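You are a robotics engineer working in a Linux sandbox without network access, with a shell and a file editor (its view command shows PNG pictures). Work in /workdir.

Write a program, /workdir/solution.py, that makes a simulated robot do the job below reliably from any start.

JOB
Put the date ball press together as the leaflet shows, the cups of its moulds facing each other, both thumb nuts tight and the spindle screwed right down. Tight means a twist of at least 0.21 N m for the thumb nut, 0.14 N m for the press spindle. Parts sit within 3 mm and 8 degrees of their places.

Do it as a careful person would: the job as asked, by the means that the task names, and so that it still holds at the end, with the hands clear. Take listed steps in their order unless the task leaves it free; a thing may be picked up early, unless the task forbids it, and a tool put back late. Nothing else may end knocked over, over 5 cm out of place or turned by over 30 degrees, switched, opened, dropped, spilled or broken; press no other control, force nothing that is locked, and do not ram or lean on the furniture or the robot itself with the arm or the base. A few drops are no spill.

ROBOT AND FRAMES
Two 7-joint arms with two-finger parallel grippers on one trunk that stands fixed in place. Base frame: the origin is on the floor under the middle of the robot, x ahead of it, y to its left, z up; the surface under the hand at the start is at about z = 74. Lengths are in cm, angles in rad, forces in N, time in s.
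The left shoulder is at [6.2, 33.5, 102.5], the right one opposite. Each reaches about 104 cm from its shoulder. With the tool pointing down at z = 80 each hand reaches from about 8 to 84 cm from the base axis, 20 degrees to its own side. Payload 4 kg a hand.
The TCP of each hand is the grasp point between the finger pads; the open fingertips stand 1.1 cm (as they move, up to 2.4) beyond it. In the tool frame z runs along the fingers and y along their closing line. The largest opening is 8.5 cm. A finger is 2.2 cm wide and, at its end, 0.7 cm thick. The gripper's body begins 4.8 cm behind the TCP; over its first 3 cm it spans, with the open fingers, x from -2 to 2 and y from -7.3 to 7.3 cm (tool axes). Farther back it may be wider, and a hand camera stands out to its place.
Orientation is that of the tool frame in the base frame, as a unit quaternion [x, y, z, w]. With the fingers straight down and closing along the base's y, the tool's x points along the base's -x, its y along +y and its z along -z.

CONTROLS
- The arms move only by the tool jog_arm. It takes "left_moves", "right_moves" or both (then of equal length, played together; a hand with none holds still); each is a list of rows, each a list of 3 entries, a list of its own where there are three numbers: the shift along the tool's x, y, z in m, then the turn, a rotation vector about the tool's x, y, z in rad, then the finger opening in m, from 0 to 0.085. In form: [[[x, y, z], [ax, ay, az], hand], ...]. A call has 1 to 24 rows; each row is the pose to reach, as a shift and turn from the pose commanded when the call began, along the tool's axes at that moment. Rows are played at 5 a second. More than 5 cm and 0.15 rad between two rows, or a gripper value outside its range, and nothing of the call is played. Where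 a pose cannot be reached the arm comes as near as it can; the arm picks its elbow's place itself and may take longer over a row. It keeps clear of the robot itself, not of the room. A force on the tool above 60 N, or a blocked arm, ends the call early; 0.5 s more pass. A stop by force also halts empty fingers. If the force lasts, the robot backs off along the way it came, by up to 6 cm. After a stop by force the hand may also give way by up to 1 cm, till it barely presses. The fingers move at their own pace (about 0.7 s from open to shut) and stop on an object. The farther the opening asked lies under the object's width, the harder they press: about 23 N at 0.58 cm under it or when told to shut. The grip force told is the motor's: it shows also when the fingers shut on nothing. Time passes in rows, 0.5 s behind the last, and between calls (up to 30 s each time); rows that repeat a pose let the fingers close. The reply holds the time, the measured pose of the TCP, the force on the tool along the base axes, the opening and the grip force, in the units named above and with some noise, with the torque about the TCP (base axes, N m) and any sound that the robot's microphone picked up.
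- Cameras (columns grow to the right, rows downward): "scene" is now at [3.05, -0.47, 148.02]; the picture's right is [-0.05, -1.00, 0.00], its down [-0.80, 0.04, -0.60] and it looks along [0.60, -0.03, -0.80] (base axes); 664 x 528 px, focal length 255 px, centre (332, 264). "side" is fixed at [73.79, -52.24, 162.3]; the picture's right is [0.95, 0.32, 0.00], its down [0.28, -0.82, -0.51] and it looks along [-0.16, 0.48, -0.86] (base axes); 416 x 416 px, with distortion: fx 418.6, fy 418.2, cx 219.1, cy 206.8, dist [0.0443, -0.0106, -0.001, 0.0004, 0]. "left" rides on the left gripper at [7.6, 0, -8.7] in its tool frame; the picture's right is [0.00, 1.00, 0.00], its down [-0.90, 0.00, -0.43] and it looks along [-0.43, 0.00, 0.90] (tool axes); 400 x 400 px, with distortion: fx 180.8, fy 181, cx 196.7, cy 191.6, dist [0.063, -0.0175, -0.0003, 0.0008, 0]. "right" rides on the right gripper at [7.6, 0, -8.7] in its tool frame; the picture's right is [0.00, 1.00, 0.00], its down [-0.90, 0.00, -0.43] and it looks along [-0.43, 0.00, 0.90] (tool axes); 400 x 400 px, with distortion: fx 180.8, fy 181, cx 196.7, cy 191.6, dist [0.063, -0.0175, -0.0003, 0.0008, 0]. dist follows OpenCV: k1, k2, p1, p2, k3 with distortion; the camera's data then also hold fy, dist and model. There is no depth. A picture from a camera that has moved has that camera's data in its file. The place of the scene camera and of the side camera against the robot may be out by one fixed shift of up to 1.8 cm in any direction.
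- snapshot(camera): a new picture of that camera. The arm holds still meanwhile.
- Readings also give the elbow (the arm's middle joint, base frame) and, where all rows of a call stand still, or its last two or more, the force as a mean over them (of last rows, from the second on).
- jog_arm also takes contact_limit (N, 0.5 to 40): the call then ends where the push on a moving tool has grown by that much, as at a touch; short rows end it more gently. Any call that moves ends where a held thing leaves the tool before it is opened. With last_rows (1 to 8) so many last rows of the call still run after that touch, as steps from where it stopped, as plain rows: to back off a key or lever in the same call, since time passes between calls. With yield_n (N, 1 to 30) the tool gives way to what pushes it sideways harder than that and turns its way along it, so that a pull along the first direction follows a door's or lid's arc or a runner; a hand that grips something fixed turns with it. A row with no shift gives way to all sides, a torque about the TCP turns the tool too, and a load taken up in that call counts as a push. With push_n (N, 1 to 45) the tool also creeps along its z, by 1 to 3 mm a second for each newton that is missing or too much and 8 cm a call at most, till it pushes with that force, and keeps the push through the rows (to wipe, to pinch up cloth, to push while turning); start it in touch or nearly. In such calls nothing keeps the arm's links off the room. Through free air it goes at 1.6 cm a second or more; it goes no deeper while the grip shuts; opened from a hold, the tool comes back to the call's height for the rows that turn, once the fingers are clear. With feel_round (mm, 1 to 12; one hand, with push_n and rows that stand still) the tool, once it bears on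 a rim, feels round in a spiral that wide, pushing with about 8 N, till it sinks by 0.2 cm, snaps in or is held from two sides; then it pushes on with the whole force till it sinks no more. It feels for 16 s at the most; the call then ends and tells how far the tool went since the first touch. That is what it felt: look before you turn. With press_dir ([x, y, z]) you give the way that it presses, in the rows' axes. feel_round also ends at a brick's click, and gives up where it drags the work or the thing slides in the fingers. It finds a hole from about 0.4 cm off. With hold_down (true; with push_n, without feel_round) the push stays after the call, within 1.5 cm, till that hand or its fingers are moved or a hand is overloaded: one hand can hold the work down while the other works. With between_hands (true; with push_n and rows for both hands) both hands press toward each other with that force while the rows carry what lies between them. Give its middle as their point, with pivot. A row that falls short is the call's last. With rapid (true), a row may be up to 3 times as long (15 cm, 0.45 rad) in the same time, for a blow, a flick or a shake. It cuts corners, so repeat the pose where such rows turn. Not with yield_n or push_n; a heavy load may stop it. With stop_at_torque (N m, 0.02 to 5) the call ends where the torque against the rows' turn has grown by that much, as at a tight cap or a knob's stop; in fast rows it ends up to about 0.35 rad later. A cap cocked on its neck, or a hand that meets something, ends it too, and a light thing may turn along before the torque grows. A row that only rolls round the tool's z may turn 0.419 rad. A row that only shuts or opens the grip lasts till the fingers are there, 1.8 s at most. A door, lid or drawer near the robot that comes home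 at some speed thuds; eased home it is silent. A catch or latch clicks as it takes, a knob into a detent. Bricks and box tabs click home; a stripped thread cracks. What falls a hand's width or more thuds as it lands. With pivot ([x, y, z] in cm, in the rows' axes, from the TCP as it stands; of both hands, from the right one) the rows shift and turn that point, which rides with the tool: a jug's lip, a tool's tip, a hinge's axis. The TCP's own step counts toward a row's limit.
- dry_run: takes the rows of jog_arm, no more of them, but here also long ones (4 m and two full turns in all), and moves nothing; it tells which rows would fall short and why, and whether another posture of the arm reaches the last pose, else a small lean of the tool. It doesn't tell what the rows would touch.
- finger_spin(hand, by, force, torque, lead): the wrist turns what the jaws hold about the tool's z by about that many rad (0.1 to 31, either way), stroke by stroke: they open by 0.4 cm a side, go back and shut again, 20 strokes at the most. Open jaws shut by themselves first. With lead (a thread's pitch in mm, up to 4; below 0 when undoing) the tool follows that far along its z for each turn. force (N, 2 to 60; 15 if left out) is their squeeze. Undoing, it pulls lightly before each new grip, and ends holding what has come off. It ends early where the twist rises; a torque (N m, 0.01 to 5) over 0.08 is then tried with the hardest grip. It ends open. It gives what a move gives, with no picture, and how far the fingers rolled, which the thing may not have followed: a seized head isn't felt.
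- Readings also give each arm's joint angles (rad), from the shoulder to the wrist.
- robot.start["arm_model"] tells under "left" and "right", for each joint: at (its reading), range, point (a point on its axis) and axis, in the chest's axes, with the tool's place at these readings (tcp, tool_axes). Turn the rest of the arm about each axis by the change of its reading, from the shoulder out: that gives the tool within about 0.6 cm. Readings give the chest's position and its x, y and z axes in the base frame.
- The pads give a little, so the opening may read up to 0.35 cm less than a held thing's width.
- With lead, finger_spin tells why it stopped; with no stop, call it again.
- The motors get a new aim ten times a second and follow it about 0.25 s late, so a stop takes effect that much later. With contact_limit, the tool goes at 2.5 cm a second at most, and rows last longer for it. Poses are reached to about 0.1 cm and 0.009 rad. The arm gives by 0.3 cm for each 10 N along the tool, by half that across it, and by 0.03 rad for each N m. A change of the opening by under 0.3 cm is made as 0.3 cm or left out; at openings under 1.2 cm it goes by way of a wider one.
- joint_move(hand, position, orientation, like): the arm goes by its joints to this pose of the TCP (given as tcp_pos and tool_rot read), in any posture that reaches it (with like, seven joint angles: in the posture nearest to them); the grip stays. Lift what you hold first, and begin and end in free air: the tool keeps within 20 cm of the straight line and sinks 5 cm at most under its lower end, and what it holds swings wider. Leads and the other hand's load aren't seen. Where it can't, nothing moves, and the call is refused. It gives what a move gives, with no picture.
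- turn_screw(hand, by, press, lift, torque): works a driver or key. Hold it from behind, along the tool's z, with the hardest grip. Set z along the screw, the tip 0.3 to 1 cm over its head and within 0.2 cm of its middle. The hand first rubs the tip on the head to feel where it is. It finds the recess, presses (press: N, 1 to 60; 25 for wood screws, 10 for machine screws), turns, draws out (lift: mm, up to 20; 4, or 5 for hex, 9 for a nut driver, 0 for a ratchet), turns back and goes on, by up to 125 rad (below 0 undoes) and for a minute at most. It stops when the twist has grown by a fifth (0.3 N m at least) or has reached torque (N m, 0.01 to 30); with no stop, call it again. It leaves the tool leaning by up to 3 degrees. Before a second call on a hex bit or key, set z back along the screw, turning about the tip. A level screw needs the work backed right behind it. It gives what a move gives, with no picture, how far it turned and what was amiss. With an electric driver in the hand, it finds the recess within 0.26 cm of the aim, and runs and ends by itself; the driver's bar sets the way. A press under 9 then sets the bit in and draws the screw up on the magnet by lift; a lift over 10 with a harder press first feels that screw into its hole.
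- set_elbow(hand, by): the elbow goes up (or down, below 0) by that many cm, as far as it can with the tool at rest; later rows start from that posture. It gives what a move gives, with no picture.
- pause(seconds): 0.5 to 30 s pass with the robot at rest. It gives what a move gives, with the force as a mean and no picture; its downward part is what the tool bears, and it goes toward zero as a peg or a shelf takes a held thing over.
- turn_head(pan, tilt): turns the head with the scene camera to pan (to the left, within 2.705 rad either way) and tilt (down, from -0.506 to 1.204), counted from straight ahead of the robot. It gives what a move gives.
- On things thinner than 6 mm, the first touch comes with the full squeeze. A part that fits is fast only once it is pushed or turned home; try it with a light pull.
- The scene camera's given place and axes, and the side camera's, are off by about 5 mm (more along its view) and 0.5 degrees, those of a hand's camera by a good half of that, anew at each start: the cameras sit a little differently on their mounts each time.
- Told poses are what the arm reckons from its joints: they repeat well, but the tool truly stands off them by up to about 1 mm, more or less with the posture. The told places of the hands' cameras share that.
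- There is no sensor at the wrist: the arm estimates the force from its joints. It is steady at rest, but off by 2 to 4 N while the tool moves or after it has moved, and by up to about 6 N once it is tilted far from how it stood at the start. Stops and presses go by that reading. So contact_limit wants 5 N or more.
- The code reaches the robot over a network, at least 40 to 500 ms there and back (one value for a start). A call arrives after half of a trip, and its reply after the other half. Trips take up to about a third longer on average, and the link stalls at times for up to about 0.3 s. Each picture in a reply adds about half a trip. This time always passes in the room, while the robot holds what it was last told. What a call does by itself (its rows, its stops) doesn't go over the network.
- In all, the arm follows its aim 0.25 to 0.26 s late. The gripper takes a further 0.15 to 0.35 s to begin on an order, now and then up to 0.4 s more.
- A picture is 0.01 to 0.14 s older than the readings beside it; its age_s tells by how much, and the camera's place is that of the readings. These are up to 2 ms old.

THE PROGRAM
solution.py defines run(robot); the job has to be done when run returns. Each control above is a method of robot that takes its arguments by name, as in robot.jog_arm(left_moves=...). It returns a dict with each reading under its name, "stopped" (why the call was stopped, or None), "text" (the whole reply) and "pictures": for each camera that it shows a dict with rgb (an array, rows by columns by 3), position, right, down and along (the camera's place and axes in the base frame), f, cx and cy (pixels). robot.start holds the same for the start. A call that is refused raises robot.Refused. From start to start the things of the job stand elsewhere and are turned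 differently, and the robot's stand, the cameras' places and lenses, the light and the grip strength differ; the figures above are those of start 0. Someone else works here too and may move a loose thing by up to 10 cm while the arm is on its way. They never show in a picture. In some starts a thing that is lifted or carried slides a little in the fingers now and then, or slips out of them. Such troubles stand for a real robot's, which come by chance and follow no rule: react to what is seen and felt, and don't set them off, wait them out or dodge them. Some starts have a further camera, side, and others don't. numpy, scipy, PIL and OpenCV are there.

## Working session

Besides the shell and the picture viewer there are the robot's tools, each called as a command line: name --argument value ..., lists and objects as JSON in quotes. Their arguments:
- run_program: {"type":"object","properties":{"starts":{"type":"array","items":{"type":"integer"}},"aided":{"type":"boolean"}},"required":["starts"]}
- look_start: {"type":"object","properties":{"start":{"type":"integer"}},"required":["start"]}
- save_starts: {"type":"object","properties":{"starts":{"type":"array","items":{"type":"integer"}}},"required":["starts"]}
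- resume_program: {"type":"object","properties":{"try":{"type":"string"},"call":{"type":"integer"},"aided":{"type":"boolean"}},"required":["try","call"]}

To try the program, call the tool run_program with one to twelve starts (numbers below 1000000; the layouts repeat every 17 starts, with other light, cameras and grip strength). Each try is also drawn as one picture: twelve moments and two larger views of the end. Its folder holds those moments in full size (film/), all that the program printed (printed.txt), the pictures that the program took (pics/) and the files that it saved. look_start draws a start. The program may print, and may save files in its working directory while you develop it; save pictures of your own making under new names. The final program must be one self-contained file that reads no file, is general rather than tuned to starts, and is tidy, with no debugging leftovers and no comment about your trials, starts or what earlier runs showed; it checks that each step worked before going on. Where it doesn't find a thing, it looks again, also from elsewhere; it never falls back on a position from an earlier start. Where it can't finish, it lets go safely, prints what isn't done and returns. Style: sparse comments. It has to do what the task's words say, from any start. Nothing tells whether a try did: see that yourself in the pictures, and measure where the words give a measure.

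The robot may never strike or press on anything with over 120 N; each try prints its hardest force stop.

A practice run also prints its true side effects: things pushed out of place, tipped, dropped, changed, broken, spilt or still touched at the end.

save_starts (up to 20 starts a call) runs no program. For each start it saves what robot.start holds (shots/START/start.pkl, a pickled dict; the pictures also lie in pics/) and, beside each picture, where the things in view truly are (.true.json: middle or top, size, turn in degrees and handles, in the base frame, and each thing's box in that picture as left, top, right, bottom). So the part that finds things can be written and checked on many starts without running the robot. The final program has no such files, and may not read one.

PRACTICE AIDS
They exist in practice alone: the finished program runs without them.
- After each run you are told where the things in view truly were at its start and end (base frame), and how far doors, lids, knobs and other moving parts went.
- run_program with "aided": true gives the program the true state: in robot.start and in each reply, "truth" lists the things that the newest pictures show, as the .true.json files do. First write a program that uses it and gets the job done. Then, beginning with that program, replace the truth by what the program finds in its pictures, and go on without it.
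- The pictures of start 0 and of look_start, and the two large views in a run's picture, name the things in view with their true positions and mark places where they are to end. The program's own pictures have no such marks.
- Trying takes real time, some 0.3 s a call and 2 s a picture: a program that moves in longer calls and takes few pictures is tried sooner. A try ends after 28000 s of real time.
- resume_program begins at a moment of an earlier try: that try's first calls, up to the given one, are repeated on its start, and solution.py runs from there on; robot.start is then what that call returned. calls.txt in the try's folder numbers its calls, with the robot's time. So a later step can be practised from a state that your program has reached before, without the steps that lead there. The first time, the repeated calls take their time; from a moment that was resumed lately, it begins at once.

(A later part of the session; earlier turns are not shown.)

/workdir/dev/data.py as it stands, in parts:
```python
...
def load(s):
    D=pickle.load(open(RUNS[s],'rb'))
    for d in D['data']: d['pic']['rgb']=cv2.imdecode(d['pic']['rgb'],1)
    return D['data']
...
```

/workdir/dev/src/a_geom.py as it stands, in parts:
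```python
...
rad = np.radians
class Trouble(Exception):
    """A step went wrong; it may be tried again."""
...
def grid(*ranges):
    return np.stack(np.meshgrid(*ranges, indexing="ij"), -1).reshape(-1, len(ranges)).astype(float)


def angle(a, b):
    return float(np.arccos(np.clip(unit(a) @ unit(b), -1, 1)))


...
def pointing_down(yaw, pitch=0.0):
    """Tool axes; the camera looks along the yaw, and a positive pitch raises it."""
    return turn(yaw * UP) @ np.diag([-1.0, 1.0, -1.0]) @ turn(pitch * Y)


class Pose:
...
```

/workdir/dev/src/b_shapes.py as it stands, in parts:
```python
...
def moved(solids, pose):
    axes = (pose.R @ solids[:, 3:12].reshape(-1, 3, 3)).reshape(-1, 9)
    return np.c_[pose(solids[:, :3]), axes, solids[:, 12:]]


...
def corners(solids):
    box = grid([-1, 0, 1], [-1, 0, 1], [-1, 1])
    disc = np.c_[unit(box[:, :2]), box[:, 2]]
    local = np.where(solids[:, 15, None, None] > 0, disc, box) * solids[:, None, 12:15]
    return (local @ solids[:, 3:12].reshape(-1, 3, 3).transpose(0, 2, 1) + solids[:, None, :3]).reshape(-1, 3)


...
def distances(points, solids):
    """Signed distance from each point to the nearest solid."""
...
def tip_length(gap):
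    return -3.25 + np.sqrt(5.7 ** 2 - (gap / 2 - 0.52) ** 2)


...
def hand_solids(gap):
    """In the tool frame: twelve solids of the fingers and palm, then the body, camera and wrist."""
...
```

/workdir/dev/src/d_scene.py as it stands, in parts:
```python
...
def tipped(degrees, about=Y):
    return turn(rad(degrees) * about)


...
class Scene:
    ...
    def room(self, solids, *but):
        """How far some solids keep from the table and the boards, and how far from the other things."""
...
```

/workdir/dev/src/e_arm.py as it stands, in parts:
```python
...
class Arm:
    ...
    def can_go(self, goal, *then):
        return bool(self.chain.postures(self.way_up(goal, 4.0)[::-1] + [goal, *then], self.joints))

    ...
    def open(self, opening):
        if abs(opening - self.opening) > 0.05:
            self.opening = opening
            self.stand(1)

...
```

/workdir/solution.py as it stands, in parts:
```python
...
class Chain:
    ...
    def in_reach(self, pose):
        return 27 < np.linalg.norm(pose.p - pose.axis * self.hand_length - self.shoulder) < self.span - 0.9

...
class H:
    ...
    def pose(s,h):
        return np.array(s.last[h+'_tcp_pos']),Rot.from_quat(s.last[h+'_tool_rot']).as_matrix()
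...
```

```bash
cd /workdir; for f in e8 e9 e10 e11 e12 e13 e14 e15; do echo "## $f"; cat dev/$f.py; done; grep -h -i "bar" shots/4/pics/000_scene.true.json | python3 -c "
import json,sys
for o in json.load(sys.stdin)['things']:
    if o['name'] in('bridge bar','mould board'): print(o)"
```

```text
## e8
def run(robot):
    h=H(robot); h.gap['left']=0.0; h.gap['right']=.035
    L=Arm0(h,'left'); Rr=Arm0(h,'right')
    sp=np.array([61.3,-3.0,75.2]); post=np.array([48.8,7.3,0])
    R=pointing_down(D(-90))
    grip(h,'right',.035,1)
    Rr.travel(Pose(sp+[0,0,17],R),Pose(sp+[0,0,2.3],R))
    h.go('right',sp+[0,0,2.3],R)
    grip(h,'right',0.)
    h.go('right',sp+[0,0,17],R)
    Rr.travel(Pose(post+[0,0,92],R0))
    h.go('right',post+[0,0,90.5],R0)
    h.go('right',post+[0,0,82],R0,step=.5,contact_limit=6)
    grip(h,'right',.035)
    h.go('right',post+[0,0,93],R0)
    Rr.travel(Pose([45,-35,100],pointing_down(D(-30))))
    R=Rz(D(90))@R0@Ry(D(3))
    P=np.array([48.7,-.55,0])
    L.travel(Pose(P+[0,0,92],R))
    h.go('left',P+[0,0,89.5],R)
    r=h.go('left',P+[0,0,81],R,step=.4,contact_limit=6)
    if h.pose('left')[0][2]>84:
        r=h.call('jog_arm',left_moves=[[[0,0,0],[0,0,0],0]]*4,push_n=8,feel_round=3,press_dir=(R.T@[0,0,-1]).tolist())
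        print(extra(r))
    grip(h,'left',.07)
    h.go('left',P+[0,0,94],R)
    R=Rz(D(86))@R0@Rx(D(8))
    if R[0,2]<0: R=Rz(D(86))@R0@Rx(D(-8))
    c=np.array([78.3,16,75.6])
    grip(h,'left',.05,1)
    L.travel(Pose(c-R[:,2]*14,R),Pose(c-R[:,2]*2.2,R))
    h.go('left',c-R[:,2]*2.2,R,step=.7,contact_limit=8)
    grip(h,'left',0.)
    h.go('left',c-R[:,2]*16,R)
    R=pointing_down(D(90))
    L.travel(Pose(P+[0,0,92],R))
    h.snap('left')
    show(h,'bridge bar','upper mould','coil spring','press base')
    h.save()
## e9
def run(robot):
    h=H(robot); h.gap['left']=0.0; h.gap['right']=.045
    L=Arm0(h,'left'); Rr=Arm0(h,'right')
    R=pointing_down(D(90))
    L.travel(Pose([42,30,88],R))
    h.go('left',[42,30,75],R,step=.5,contact_limit=6)
    grip(h,'left',.05)
    h.go('left',[42,30,82],R)
    o=truth(h,'bridge bar'); c=np.array(o['centre']); R=pointing_down(D(o['yaw']%180))
    h.go('left',c+[0,0,4],R)
    h.go('left',c+[0,0,1.6],R)
    grip(h,'left',0.)
    h.go('left',c+[0,0,16],R)
    R=pointing_down(D(90));P=np.array([48.8,-.5,0])
    L.travel(Pose(P+[0,0,92],R))
    h.go('left',P+[0,0,90],R)
    h.snap('left')
    o=truth(h,'bridge bar'); P[:2]+=[48.8,-.5]-np.array(o['centre'][:2])
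    r=h.go('left',P+[0,0,85],R,step=.4,contact_limit=6)
    if h.pose('left')[0][2]>87.5:
        r=h.call('jog_arm',left_moves=[[[0,0,0],[0,0,0],0]]*4,push_n=8,feel_round=3)
        rep(r,'left')
    grip(h,'left',.05)
    h.go('left',P+[0,0,94],R)
    h.snap('left')
    truth(h,'bridge bar')
    L.travel(Pose([45,35,100],pointing_down(D(30))))
    R=pointing_down(D(-100))
    c=np.array(truth(h,'thumb nut',np.array([60,-23]))['centre'])
    grip(h,'right',.045,1)
    Rr.travel(Pose(c+[0,0,12],R))
    h.go('right',c+[0,0,2.1],R)
    grip(h,'right',0.)
    h.go('right',c+[0,0,16],R)
    P=np.array([48.8,-8.3,0])
    Rr.travel(Pose(P+[0,0,92],R))
    h.go('right',P+[0,0,90.3],R)
    h.snap('right')
    o=truth(h,'thumb nut',P)
    h.save()
## e10
def run(robot):
    h=H(robot); h.gap['left']=0.0; h.gap['right']=.045
    L=Arm0(h,'left'); Rr=Arm0(h,'right')
    R=pointing_down(D(90));P=np.array([48.8,-.5,0])
    for i in range(4):
        o=truth(h,'bridge bar'); c=np.array(o['centre']); Rg=pointing_down(D(o['yaw']%180))
        if o['tilt']>5: return
        grip(h,'left',.05,1)
        L.travel(Pose(c+[0,0,16],Rg))
        h.go('left',c+[0,0,1.6],Rg)
        grip(h,'left',0.)
        h.go('left',c+[0,0,16],Rg)
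        L.travel(Pose(P+[0,0,92],R))
        h.go('left',P+[0,0,90],R)
        h.snap('left')
        o=truth(h,'bridge bar')
        if o['centre'][2]>86: break
    P[:2]+=[48.8,-.5]-np.array(o['centre'][:2])
    r=h.go('left',P+[0,0,85],R,step=.4,contact_limit=6)
    if h.pose('left')[0][2]>87.5:
        r=h.call('jog_arm',left_moves=[[[0,0,0],[0,0,0],0]]*4,push_n=8,feel_round=3)
        rep(r,'left')
    grip(h,'left',.05)
    h.go('left',P+[0,0,94],R)
    h.snap('left')
    truth(h,'bridge bar')
    L.travel(Pose([45,35,100],pointing_down(D(30))))
    R=pointing_down(D(-100))
    c=np.array(truth(h,'thumb nut',np.array([60,-23]))['centre'])
    grip(h,'right',.045,1)
    Rr.travel(Pose(c+[0,0,12],R))
    h.go('right',c+[0,0,2.1],R)
    grip(h,'right',0.)
    h.go('right',c+[0,0,16],R)
    P=np.array([48.8,-8.3,0])
    Rr.travel(Pose(P+[0,0,92],R))
    h.go('right',P+[0,0,90.3],R)
    h.snap('right')
    o=truth(h,'thumb nut',P)
    h.save()
## e11
def run(robot):
    h=H(robot); h.gap['left']=0.05; h.gap['right']=0.0
    R=pointing_down(D(-100)); P=np.array([48.8,-8.3,0])
    h.go('right',P+[0,0,89.6],R)
    r=h.go('right',P+[0,0,87.5],R,step=.15,contact_limit=5)
    truth(h,'thumb nut',P)
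    h.snap('right')
    for by in (3,6,6):
        r=h.call('finger_spin',hand='right',by=by,force=15,torque=.27,lead=1.25); rep(r,'right')
        truth(h,'thumb nut',P)
    h.snap('right')
    h.save()
## e12
def run(robot):
    h=H(robot); h.gap['left']=0.05; h.gap['right']=0.039
    L=Arm0(h,'left'); Rr=Arm0(h,'right')
    P=np.array([48.8,-8.3,0])
    h.go('right',P+[0,0,88.3])
    for by in (14,8,8):
        r=h.call('finger_spin',hand='right',by=by,force=15,torque=.27,lead=1.25); rep(r,'right')
        truth(h,'thumb nut',P)
        if r['stopped']: break
    truth(h,'press base')
    h.go('right',P+[0,0,95],gap=.07)
    c=np.array([57,-29,80.7])
    R=pointing_down(D(-120))
    Rr.travel(Pose(c+[0,0,12],R))
    h.snap('right')
    h.go('right',c+[0,0,1.3],R)
    h.snap('right')
    grip(h,'right',0.)
    h.go('right',c+[0,0,14],R)
    P=np.array([48.8,-.5,0])
    Rr.travel(Pose(P+[0,0,95],R))
    h.go('right',P+[0,0,93.6],R)
    h.snap('right')
    truth(h,'press spindle')
    h.save()
## e13
import time
def run(robot):
    h=H(robot); h.gap['left']=0.05; h.gap['right']=0.0
    L=Arm0(h,'left'); Rr=Arm0(h,'right')
    P=np.array([48.8,-.5,0]);R=pointing_down(D(-120))
    t=time.time()
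    h.go('right',P+[0,0.05,93.1],R)
    h.go('right',P+[0,0.05,91],R,step=.15,contact_limit=5)
    print('real',time.time()-t);t=time.time()
    truth(h,'press spindle')
    print('real',time.time()-t);t=time.time()
    r=h.call('finger_spin',hand='right',by=12.57,force=15,torque=.2,lead=2); rep(r,'right')
    print('real',time.time()-t);t=time.time()
    truth(h,'press spindle')
    h.snap('right')
    h.go('right',P+[0,0,99],gap=.045)
    R=pointing_down(D(-90),D(18)); c=np.array([64.7,-38.5,74.95])
    Rr.travel(Pose([60,-30,99],R))
    h.go('right',c-R[:,2]*12,R)
    h.go('right',c-R[:,2]*2.3,R)
    h.snap('right')
    grip(h,'right',0.)
    h.go('right',c+[0,0,20],R)
    R=pointing_down(D(-90));P=np.array([48.8,7.3,0])
    Rr.travel(Pose([50,-20,99],R))
    Rr.travel(Pose(P+[0,0,99],R))
    h.go('right',P+[0,0,90.5],R)
    h.snap('right')
    o=truth(h,'thumb nut',P)
    print('real',time.time()-t);t=time.time()
    if o['centre'][2]<86: return
    P[:2]+=P[:2]-o['centre'][:2]
    for off in (.35,.25,.15,0):
        h.go('right',P+[off,0,90.3],R)
        h.go('right',P+[off,0,89.8],R)
        h.go('right',P+[off,0,88],R,step=.15,contact_limit=5)
        o=truth(h,'thumb nut',P)
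        if o['centre'][2]<86.95: break
    h.save()
## e14
import time
def probe(h,name,P,n=14,d=.05):
    grip(h,'right',0.)
    z=[[0,0,0],[0,0,0],0.]
    r=h.call('jog_arm',right_moves=[z]*4); m0=r['right_moment'][2]
    for i in range(n):
        r=h.call('jog_arm',right_moves=[[[0,0,0],[0,0,d],0.]]*4)
        o=[o for o in h.call('snapshot',camera='side')['truth'] if o['name'] in(name,'press base')]
        o.sort(key=lambda o:np.linalg.norm(np.array(o['centre'][:2])-P[:2])+(o['name']!=name)*100)
        print('probe',round((i+1)*d,2),'dM',round(r['right_moment'][2]-m0,2),'q7',r['right_joint angles'][6],o[0]['yaw'],o[0]['centre'],'base',o[-1]['yaw'],extra(r))
def run(robot):
    h=H(robot); h.gap['left']=0.05; h.gap['right']=0.0
    h.last=h.call('pause',seconds=.5)
    L=Arm0(h,'left'); Rr=Arm0(h,'right')
    P=np.array([48.8,7.3,0])
    t=time.time()
    for k in range(4):
        r=h.call('finger_spin',hand='right',by=31,force=15,torque=.3,lead=1.25); rep(r,'right'); print(r['stopped'],r.keys(),time.time()-t)
        truth(h,'thumb nut',P)
        if 'rose' in r['text']: break
    probe(h,'thumb nut',P,10)
    grip(h,'right',.06)
    h.go('right',P+[0,0,97])
    P=np.array([48.8,-.6,0]);R=pointing_down(D(-90))
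    Rr.travel(Pose(P+[0,0,97],R))
    h.snap('right')
    h.go('right',P+[0,0,90.7],R)
    for k in range(6):
        r=h.call('finger_spin',hand='right',by=25,force=15,torque=.2,lead=1.5); rep(r,'right'); print(r['stopped'],time.time()-t)
        truth(h,'press spindle'); truth(h,'upper mould')
        if 'rose' in r['text']: break
    h.snap('right')
    probe(h,'press spindle',P,10)
    grip(h,'right',.07)
    h.go('right',P+[0,0,102])
    h.save()
## e15
def rel(h,s):
    r=h.call('pause',seconds=.5); p=h.snap(s); T=Rot.from_quat(r[s+'_tool_rot']).as_matrix()
    print(r['time'],r[s+'_tcp_pos'],r[s+'_tool_rot'],r[s+'_joint angles'],'cam',p['position'],p['along'],np.round(T.T@(np.array(p['position'])-r[s+'_tcp_pos']),2))
def run(robot):
    h=H(robot)
    for i in range(3): rel(h,'right')
    for P in ([55,-28,100],[60,-22,95],[50,-22,95]):
        h.go('right',P,pointing_down(0))
        p=h.snap('right'); print('   now',h.last['right_tcp_pos'],h.last['right_joint angles'],p['position'],p['along'])
        for i in range(5): rel(h,'right')
    for i in range(8):
        r=h.call('pause',seconds=.5); print(r['time'],r['right_tcp_pos'],r['right_tool_rot'],r['right_joint angles'])
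    for i in range(6):
        p=h.snap('right'); print(p['position'],p['along'],p['age_s'])
    h.save()
{'name': 'bridge bar', 'centre': [78.5, 16.0, 75.8], 'size': [18.8, 3.0, 2.2], 'yaw': -94.0, 'tilt': 19, 'foot_top_z': [74.0, 77.5], 'box': [223, 221, 286, 230]}
{'name': 'mould board', 'centre': [65.9, 24.4, 74.5], 'size': [22.0, 25.0, 1.0], 'yaw': -98.0, 'tilt': 0, 'foot_top_z': [74.0, 75.0], 'box': [170, 227, 270, 299]}
```

```bash
cd /workdir; cp solution.py dev/old_gather_solution.py
cat > dev/src/f_grasp.py <<'E'


# ---------------------------------------------------------------- choosing a grasp

class Grip(NamedTuple):
    """Something to hold a thing by: its frame (the fingers close along y), and how far the tips may pass it."""
    frame: Pose
    width: float
    reaches: tuple
    is_round: bool
    for_mounting: bool = True


def plate_grips(width, thickness, reach):
    flat = [Grip(Pose(R=tipped(roll, X)), width, (reach, reach - 0.3), False, roll == 0) for roll in (0, 180)]
    on_edge = [Grip(Pose([2.6, 0, 0], tipped(roll, X)), thickness, (0.0,), False, False) for roll in (-90, 90)]
    return flat + on_edge


GRIPS = {
    "lower mould": plate_grips(5.0, 2.2, 0.5),
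    "upper mould": plate_grips(5.0, 2.2, 0.5),
    "bar": plate_grips(3.0, 1.2, 0.3) + [Grip(Pose([0, 0, 1.2]), 2.4, (0.3, 0.1), True, False)],
    "spindle": [Grip(Pose(), 4.4, (1.1, 0.7), True)],
    "nut": [Grip(Pose(), 2.8, (0.55, 0.3), True)],
    "spring": [Grip(Pose(R=tipped(flip)), 1.8, (0.55, 0.3), True) for flip in (0, 180)],
}
BACK = 6.0


class Grasp(NamedTuple):
    cost: float
    tool: Pose
    grip: Grip
    direct: bool
    opening: float = 0.0


def ways_to_hold(thing):
    """Grasps that come from above; the cheap ones are upright both in taking and in mounting."""
    best_pitch = 6 if thing.kind == "lower mould" else 0
    for grip in GRIPS[thing.kind]:
        frame = thing.pose @ grip.frame
        turns = (grid(range(0, 360, 15), range(-175, 181, 5), [0]) if grip.is_round
                 else grid([0, 180], range(-18, 19, 6), range(-16, 17, 8)))
        axes = frame.R @ Rotation.from_euler("ZYX", turns * [1, -1, 1] + [180, 0, 180], degrees=True).as_matrix()
        leans, slopes = np.degrees(np.arccos(np.clip(-axes[:, 2, 2], -1, 1))), np.degrees(np.abs(np.arcsin(axes[:, 2, 1])))
        for k in np.flatnonzero((leans < 56) & (slopes < 28)):
            _, pitch, roll = turns[k]
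            direct = grip.for_mounting and (-31 < pitch < 71 if grip.is_round else abs(pitch - best_pitch) < 13)
            cost = 2 * (leans[k] / 45) ** 2 + slopes[k] / 40 + abs(roll) / 8
            cost += ((pitch - best_pitch) / (45 if pitch > 0 else 25)) ** 2 + 0.4 * (pitch != best_pitch) if direct else 9
            for rank, reach in enumerate(grip.reaches):
                for shift in (0, -0.5, 0.5) if grip.is_round else (0,):
                    depth = reach + grip.width / 2 * abs(np.sin(rad(roll))) - tip_length(grip.width)
                    tool = Pose(frame.p + axes[k] @ [shift, 0, depth], axes[k])
                    yield Grasp(cost + 0.6 * rank + abs(shift), tool, grip, direct)


def choose_grasp(arm, thing):
    """The best grasp that keeps the hand clear and that the arm can reach."""
    def awkwardness(grasp):
        return grasp.cost + 0.25 * angle(-grasp.tool.R[:, 0], arm.heading_to(thing.pose.p))

    best, least = None, np.inf
    for grasp in sorted(ways_to_hold(thing), key=awkwardness):
        if awkwardness(grasp) >= least:
            break
        if not arm.chain.in_reach(grasp.tool):
            continue
        for spare in (1.6, 0.9):
            shut, wide = (moved(hand_solids(round(grasp.grip.width + s, 1)), grasp.tool) for s in (0, spare))
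            floor, others = arm.scene.room(np.vstack([shut[:12], wide]), thing)
            cost = awkwardness(grasp) + 4 * max(0.4 - floor, 0) + 2 * max(1.2 - others, 0) + (1.6 - spare) / 2
            if (min(floor, others, distances(corners(wide), thing.solids).min()) > 0.12 and cost < least
                    and arm.can_go(grasp.tool + -BACK * grasp.tool.axis, grasp.tool)):
                best, least = grasp._replace(opening=grasp.grip.width + spare), cost
    if best is None:
        raise Trouble(f"the {arm.side} hand has no room to take the {thing.kind}")
    return best
E
python3 - <<'E'
import numpy as np
from scipy.spatial.transform import Rotation
exec(open('/workdir/dev/src/a_geom.py').read())
t=np.array([[30.,20,0],[100,-40,0],[0,0,8]])
A=Rotation.from_euler("ZYX", t*[1,-1,1]+[180,0,180], degrees=True).as_matrix()
for a,(y,p,r) in zip(A,t): print(np.abs(a-pointing_down(rad(y),rad(p))).max(), np.abs(a-pointing_down(rad(y),rad(-p))).max())
E
```

```text
2.220446049250313e-16 0.6840402866513373
3.3306690738754696e-16 1.2855752193730787
0.1391731009600655 0.1391731009600655
```

```bash
cd /workdir; for r in runs/01[3-7]_start4; do echo "## $r"; cut -c1-260 $r/printed.txt | grep -v "^real" | head -40; done | grep -i -E "##|nut|spindle|feel|stop|sank" | cut -c1-250 | head -70
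```

```text
## runs/013_start4
go left [42 30 91] err [-0.04 -0.02  0.03] [-0.003  0.     0.   ] stop None F [0.6, -0.9, -1.3] M [0.04, 0.17, -0.03] t 187.2
travel left [48.8 -0.5 92. ] err [ 3.92e+00 -2.61e+01  2.80e-01  7.00e-03  1.00e-03  1.10e-02] dq [-0.63 -0.3  -0.04  0.54 -0.11 -0.26  0.49] dt 1.8 stopped (left hand): the held thing left the tool; the commanded pose is now the measured one
go left [48.8 -0.5 90. ] err [ 0.01  0.33 -0.19] [0.006 0.003 0.003] stop None F [-1.3, -0.2, 0.2] M [-0.02, -0.1, -0.06] t 191.1
## runs/014_start4
go left [48.8 -0.5 92. ] err [-0.07 -0.05 -0.07] [-0.003  0.    -0.003] stop None F [-0.9, -0.1, 1.4] M [-0.05, 0.02, -0.08] t 196.0
go left [ 48.8  -0.5 106.4] err [0.05 0.05 0.11] [-0.003  0.    -0.003] stop None F [-2.9, -0.2, -0.5] M [0.02, -0.33, 0.0] t 200.0
go left [48.8 -0.5 90. ] err [-0.05 -0.04  0.02] [ 0.003 -0.    -0.001] stop None F [-0.9, 0.3, -1.0] M [-0.04, -0.16, -0.05] t 203.1
go left [48.8 -0.5 86.5] err [-0.07  0.05 -0.11] [0.003 0.003 0.   ] stop None F [-1.4, 0.6, 1.4] M [-0.1, -0.22, -0.04] t 209.8
go left [ 48.8  -0.5 100.9] err [-0.06  0.    0.03] [ 0.     0.003 -0.002] stop None F [-2.7, -2.9, -1.5] M [0.34, -0.29, -0.07] t 213.6
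go left [48.8 -0.5 90. ] err [-0.03 -0.09  0.11] [-0.    -0.008 -0.001] stop None F [-0.8, -0.5, -1.8] M [0.17, -0.04, -0.08] t 216.2
go left [48.8 -0.4 85. ] err [0.05 0.   1.38] [-0.004  0.001 -0.003] stop stopped in row 12 (left hand): the force on the tool changed by as much as was asked; the commanded pose now lies on the row's line, as far along as the tool got F [0.0, 1.4, -
go left [48.8 -0.4 94. ] err [ 0.08 -0.03  0.03] [0.001 0.004 0.006] stop None F [-0.1, -0.9, 1.9] M [0.11, 0.19, -0.12] t 223.6
   TRUE thumb nut [60.5, -23.3, 75.7] 24.0 0
go right [ 60.5 -23.3  77.8] err [-0.05  0.03 -0.09] [ 0.002  0.004 -0.002] stop None F [0.3, 1.2, 0.1] M [-0.08, 0.03, 0.05] t 239.7
go right [ 60.5 -23.3  91.7] err [-0.07  0.09  0.11] [-0.006  0.     0.   ] stop None F [-0.7, -0.3, -0.7] M [0.03, -0.2, 0.17] t 243.3
go right [48.8 -8.3 90.3] err [ 0.06  0.02 -0.06] [0. 0. 0.] stop None F [-1.1, -0.2, 0.7] M [-0.24, -0.11, 0.21] t 246.4
   TRUE thumb nut [48.9, -8.2, 88.3] 23.0 0
## runs/015_start4
go right [48.8 -8.3 89.6] err [-0.06 -0.06 -0.05] [0. 0. 0.] stop None F [-0.6, 0.3, 0.3] M [-0.21, -0.03, 0.18] t 248.4
go right [48.8 -8.3 87.5] err [-0.08 -0.02  1.39] [0. 0. 0.] stop stopped in row 8 (right hand): the force on the tool changed by as much as was asked; the commanded pose now lies on the row's line, as far along as the tool got F [-1.3, 0.1, 0.7] M [
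   TRUE thumb nut [48.9, -8.4, 86.9] 12.0 0
   TRUE thumb nut [48.8, -8.3, 86.7] -160.0 0
   TRUE thumb nut [48.8, -8.3, 86.6] -144.0 0
   TRUE thumb nut [48.8, -8.3, 86.5] -128.0 0
## runs/016_start4
go right [48.8 -8.3 88.3] err [ 0.01  0.01 -0.08] [-0.001  0.003 -0.   ] stop None F [-0.2, -0.9, 0.6] M [-0.01, -0.01, 0.06] t 328.1
   TRUE thumb nut [48.8, -8.3, 86.2] 151.0 0
   TRUE thumb nut [48.8, -8.3, 86.0] 52.0 0
   ['fingers rolled: 3.735', 'strokes: 4', 'stopped: the twist at the wrist rose to the torque asked for'] [48.68, -8.28, 87.61] gap 3.88 F [-0.9, -0.3, 1.3] M [-0.08, -0.33, -0.04] q7 -1.365 t 464.7
   TRUE thumb nut [48.8, -8.3, 85.9] -172.0 0
go right [48.8 -8.3 95. ] err [ 0.   -0.08  0.03] [0. 0. 0.] stop None F [-1.4, -0.9, 1.2] M [0.05, -0.32, -0.05] t 467.4
go right [ 57. -29.  82.] err [ 0.05  0.04 -0.04] [-0.001  0.002  0.   ] stop None F [-1.5, -0.4, 1.0] M [-0.08, -0.2, -0.05] t 476.1
go right [ 57.  -29.   94.7] err [-0.11 -0.08 -0.04] [ 0.001 -0.002  0.007] stop None F [0.5, -0.5, 0.0] M [-0.19, 0.05, 0.06] t 480.1
go right [48.8 -0.5 93.6] err [ 0.   -0.09  0.06] [-0.     0.004 -0.002] stop None F [-1.4, -1.3, 0.5] M [-0.01, -0.16, -0.02] t 483.9
   TRUE press spindle [48.8, -0.6, 89.9] 90.0 1
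## runs/017_start4
go right [48.8  -0.45 93.1 ] err [ 0.03  0.04 -0.04] [-0.     0.004 -0.003] stop None F [-1.8, -0.7, 0.2] M [-0.11, -0.23, 0.12] t 485.8
go right [48.8  -0.45 91.  ] err [-0.11 -0.09  0.03] [-0.004 -0.005 -0.002] stop stopped in row 14 (right hand): the force on the tool changed by as much as was asked; the commanded pose now lies on the row's line, as far along as the tool got F [-1.
   TRUE press spindle [48.8, -0.6, 87.3] 90.0 0
   TRUE press spindle [48.8, -0.6, 87.0] 90.0 0
go right [48.8 -0.5 99. ] err [-0.04  0.   -0.01] [-0.001 -0.003  0.   ] stop None F [-0.7, 0.0, 0.1] M [0.06, -0.09, -0.05] t 544.4
go right [ 64.7  -42.21  86.36] err [ 0.06 -0.07 -0.  ] [ 0.001 -0.003  0.001] stop None F [-1.7, -0.2, 1.2] M [-0.46, -0.34, -0.15] t 558.8
go right [ 64.7  -39.21  77.14] err [-0.04  0.05  0.05] [-0.     0.002 -0.004] stop None F [-1.3, 0.6, 1.9] M [-0.28, -0.08, 0.23] t 560.1
go right [ 64.7  -38.5   94.95] err [-0.01 -0.01 -0.06] [ 0.001 -0.     0.001] stop None F [-0.9, 0.0, 0.4] M [-0.32, -0.18, 0.12] t 565.0
go right [48.8  7.3 90.5] err [-0.01  0.07  0.07] [ 0.003 -0.003 -0.006] stop None F [1.2, 0.1, 1.5] M [-0.02, 0.02, 0.04] t 572.4
   TRUE thumb nut [48.9, 7.4, 88.1] 23.0 1
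go right [49.05  7.2  90.3 ] err [-0.05 -0.06 -0.12] [0.001 0.001 0.003] stop None F [0.3, 0.1, 0.8] M [-0.09, 0.1, 0.09] t 574.4
go right [49.05  7.2  89.8 ] err [0.07 0.06 0.01] [ 0.001 -0.001  0.003] stop None F [-0.3, -1.0, 0.7] M [-0.09, 0.1, 0.02] t 575.5
go right [49.05  7.2  88.  ] err [0.   0.04 1.46] [ 0.001 -0.001  0.003] stop stopped in row 7 (right hand): the force on the tool changed by as much as was asked; the commanded pose now lies on the row's line, as far along as the tool got F [-0.5, -
   TRUE thumb nut [49.1, 7.3, 87.0] 24.0 1
go right [48.95  7.2  90.3 ] err [-0.02  0.    0.  ] [-0.007  0.001 -0.006] stop None F [-0.6, -0.4, 0.7] M [-0.09, -0.1, 0.14] t 579.2
go right [48.95  7.2  89.8 ] err [-0.01 -0.01 -0.01] [0.001 0.001 0.003] stop None F [-0.9, -0.7, 1.6] M [0.0, 0.15, 0.04] t 580.2
go right [48.95  7.2  88.  ] err [ 0.08 -0.03  1.42] [0.001 0.001 0.003] stop stopped in row 6 (right hand): the force on the tool changed by as much as was asked; the commanded pose now lies on the row's line, as far along as the tool got F [-1.3, -
   TRUE thumb nut [49.1, 7.2, 87.0] 24.0 1
go right [48.85  7.2  90.3 ] err [-0.04  0.   -0.01] [-0.     0.003 -0.006] stop None F [-1.4, -1.6, 0.6] M [0.1, -0.06, -0.11] t 583.7
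go right [48.85  7.2  89.8 ] err [-0.02 -0.01  0.07] [ 0.    -0.008  0.003] stop None F [-1.2, 0.2, 2.5] M [-0.16, -0.2, -0.02] t 584.6
go right [48.85  7.2  88.  ] err [-0.03  0.04  1.36] [0.001 0.001 0.003] stop stopped in row 7 (right hand): the force on the tool changed by as much as was asked; the commanded pose now lies on the row's line, as far along as the tool got F [-2.2, 0
   TRUE thumb nut [48.9, 7.3, 87.0] 24.0 1
go right [48.7  7.2 90.3] err [ 0.06 -0.07  0.  ] [0.001 0.001 0.003] stop None F [-1.8, -0.6, 0.6] M [0.02, -0.21, -0.06] t 588.4
go right [48.7  7.2 89.8] err [-0.05 -0.03 -0.03] [ 0.001  0.001 -0.006] stop None F [-1.1, -0.6, 1.7] M [-0.01, -0.13, 0.14] t 589.4
go right [48.7  7.2 88. ] err [0.01 0.01 1.08] [ 0.003  0.    -0.006] stop stopped in row 6 (right hand): the force on the tool changed by as much as was asked; the commanded pose now lies on the row's line, as far along as the tool got F [-1.5, -1.0
   TRUE thumb nut [48.8, 7.3, 86.7] 23.0 0
```

```bash
cd /workdir; grep -h -i -E "first touch|sank" runs/0*/printed.txt | cut -c1-700 | head; cat runs/016_start4/calls.txt | tail -30
```

```text
['the left tool went since the first touch: [0.2, 0.02, -3.77]', 'stopped in row 4 (left hand): it sank and bears again, or is held from two sides; the commanded pose is now the measured one']
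145 248.4 s jog_arm
146 250.7 s jog_arm
147 251.0 s snapshot
148 251.5 s snapshot
149 260.8 s finger_spin
150 261.1 s snapshot
151 293.2 s finger_spin
152 293.5 s snapshot
153 326.2 s finger_spin
154 326.5 s snapshot
155 327.0 s snapshot
156 328.1 s jog_arm
157 390.5 s finger_spin
158 390.8 s snapshot
159 435.9 s finger_spin
160 436.1 s snapshot
161 464.7 s finger_spin
162 465.1 s snapshot
163 465.5 s snapshot
164 467.4 s jog_arm
165 474.3 s joint_move
166 474.6 s snapshot
167 476.1 s jog_arm
168 476.4 s snapshot
169 478.6 s jog_arm
170 480.1 s jog_arm
171 482.8 s joint_move
172 483.9 s jog_arm
173 484.2 s snapshot
174 484.7 s snapshot
```

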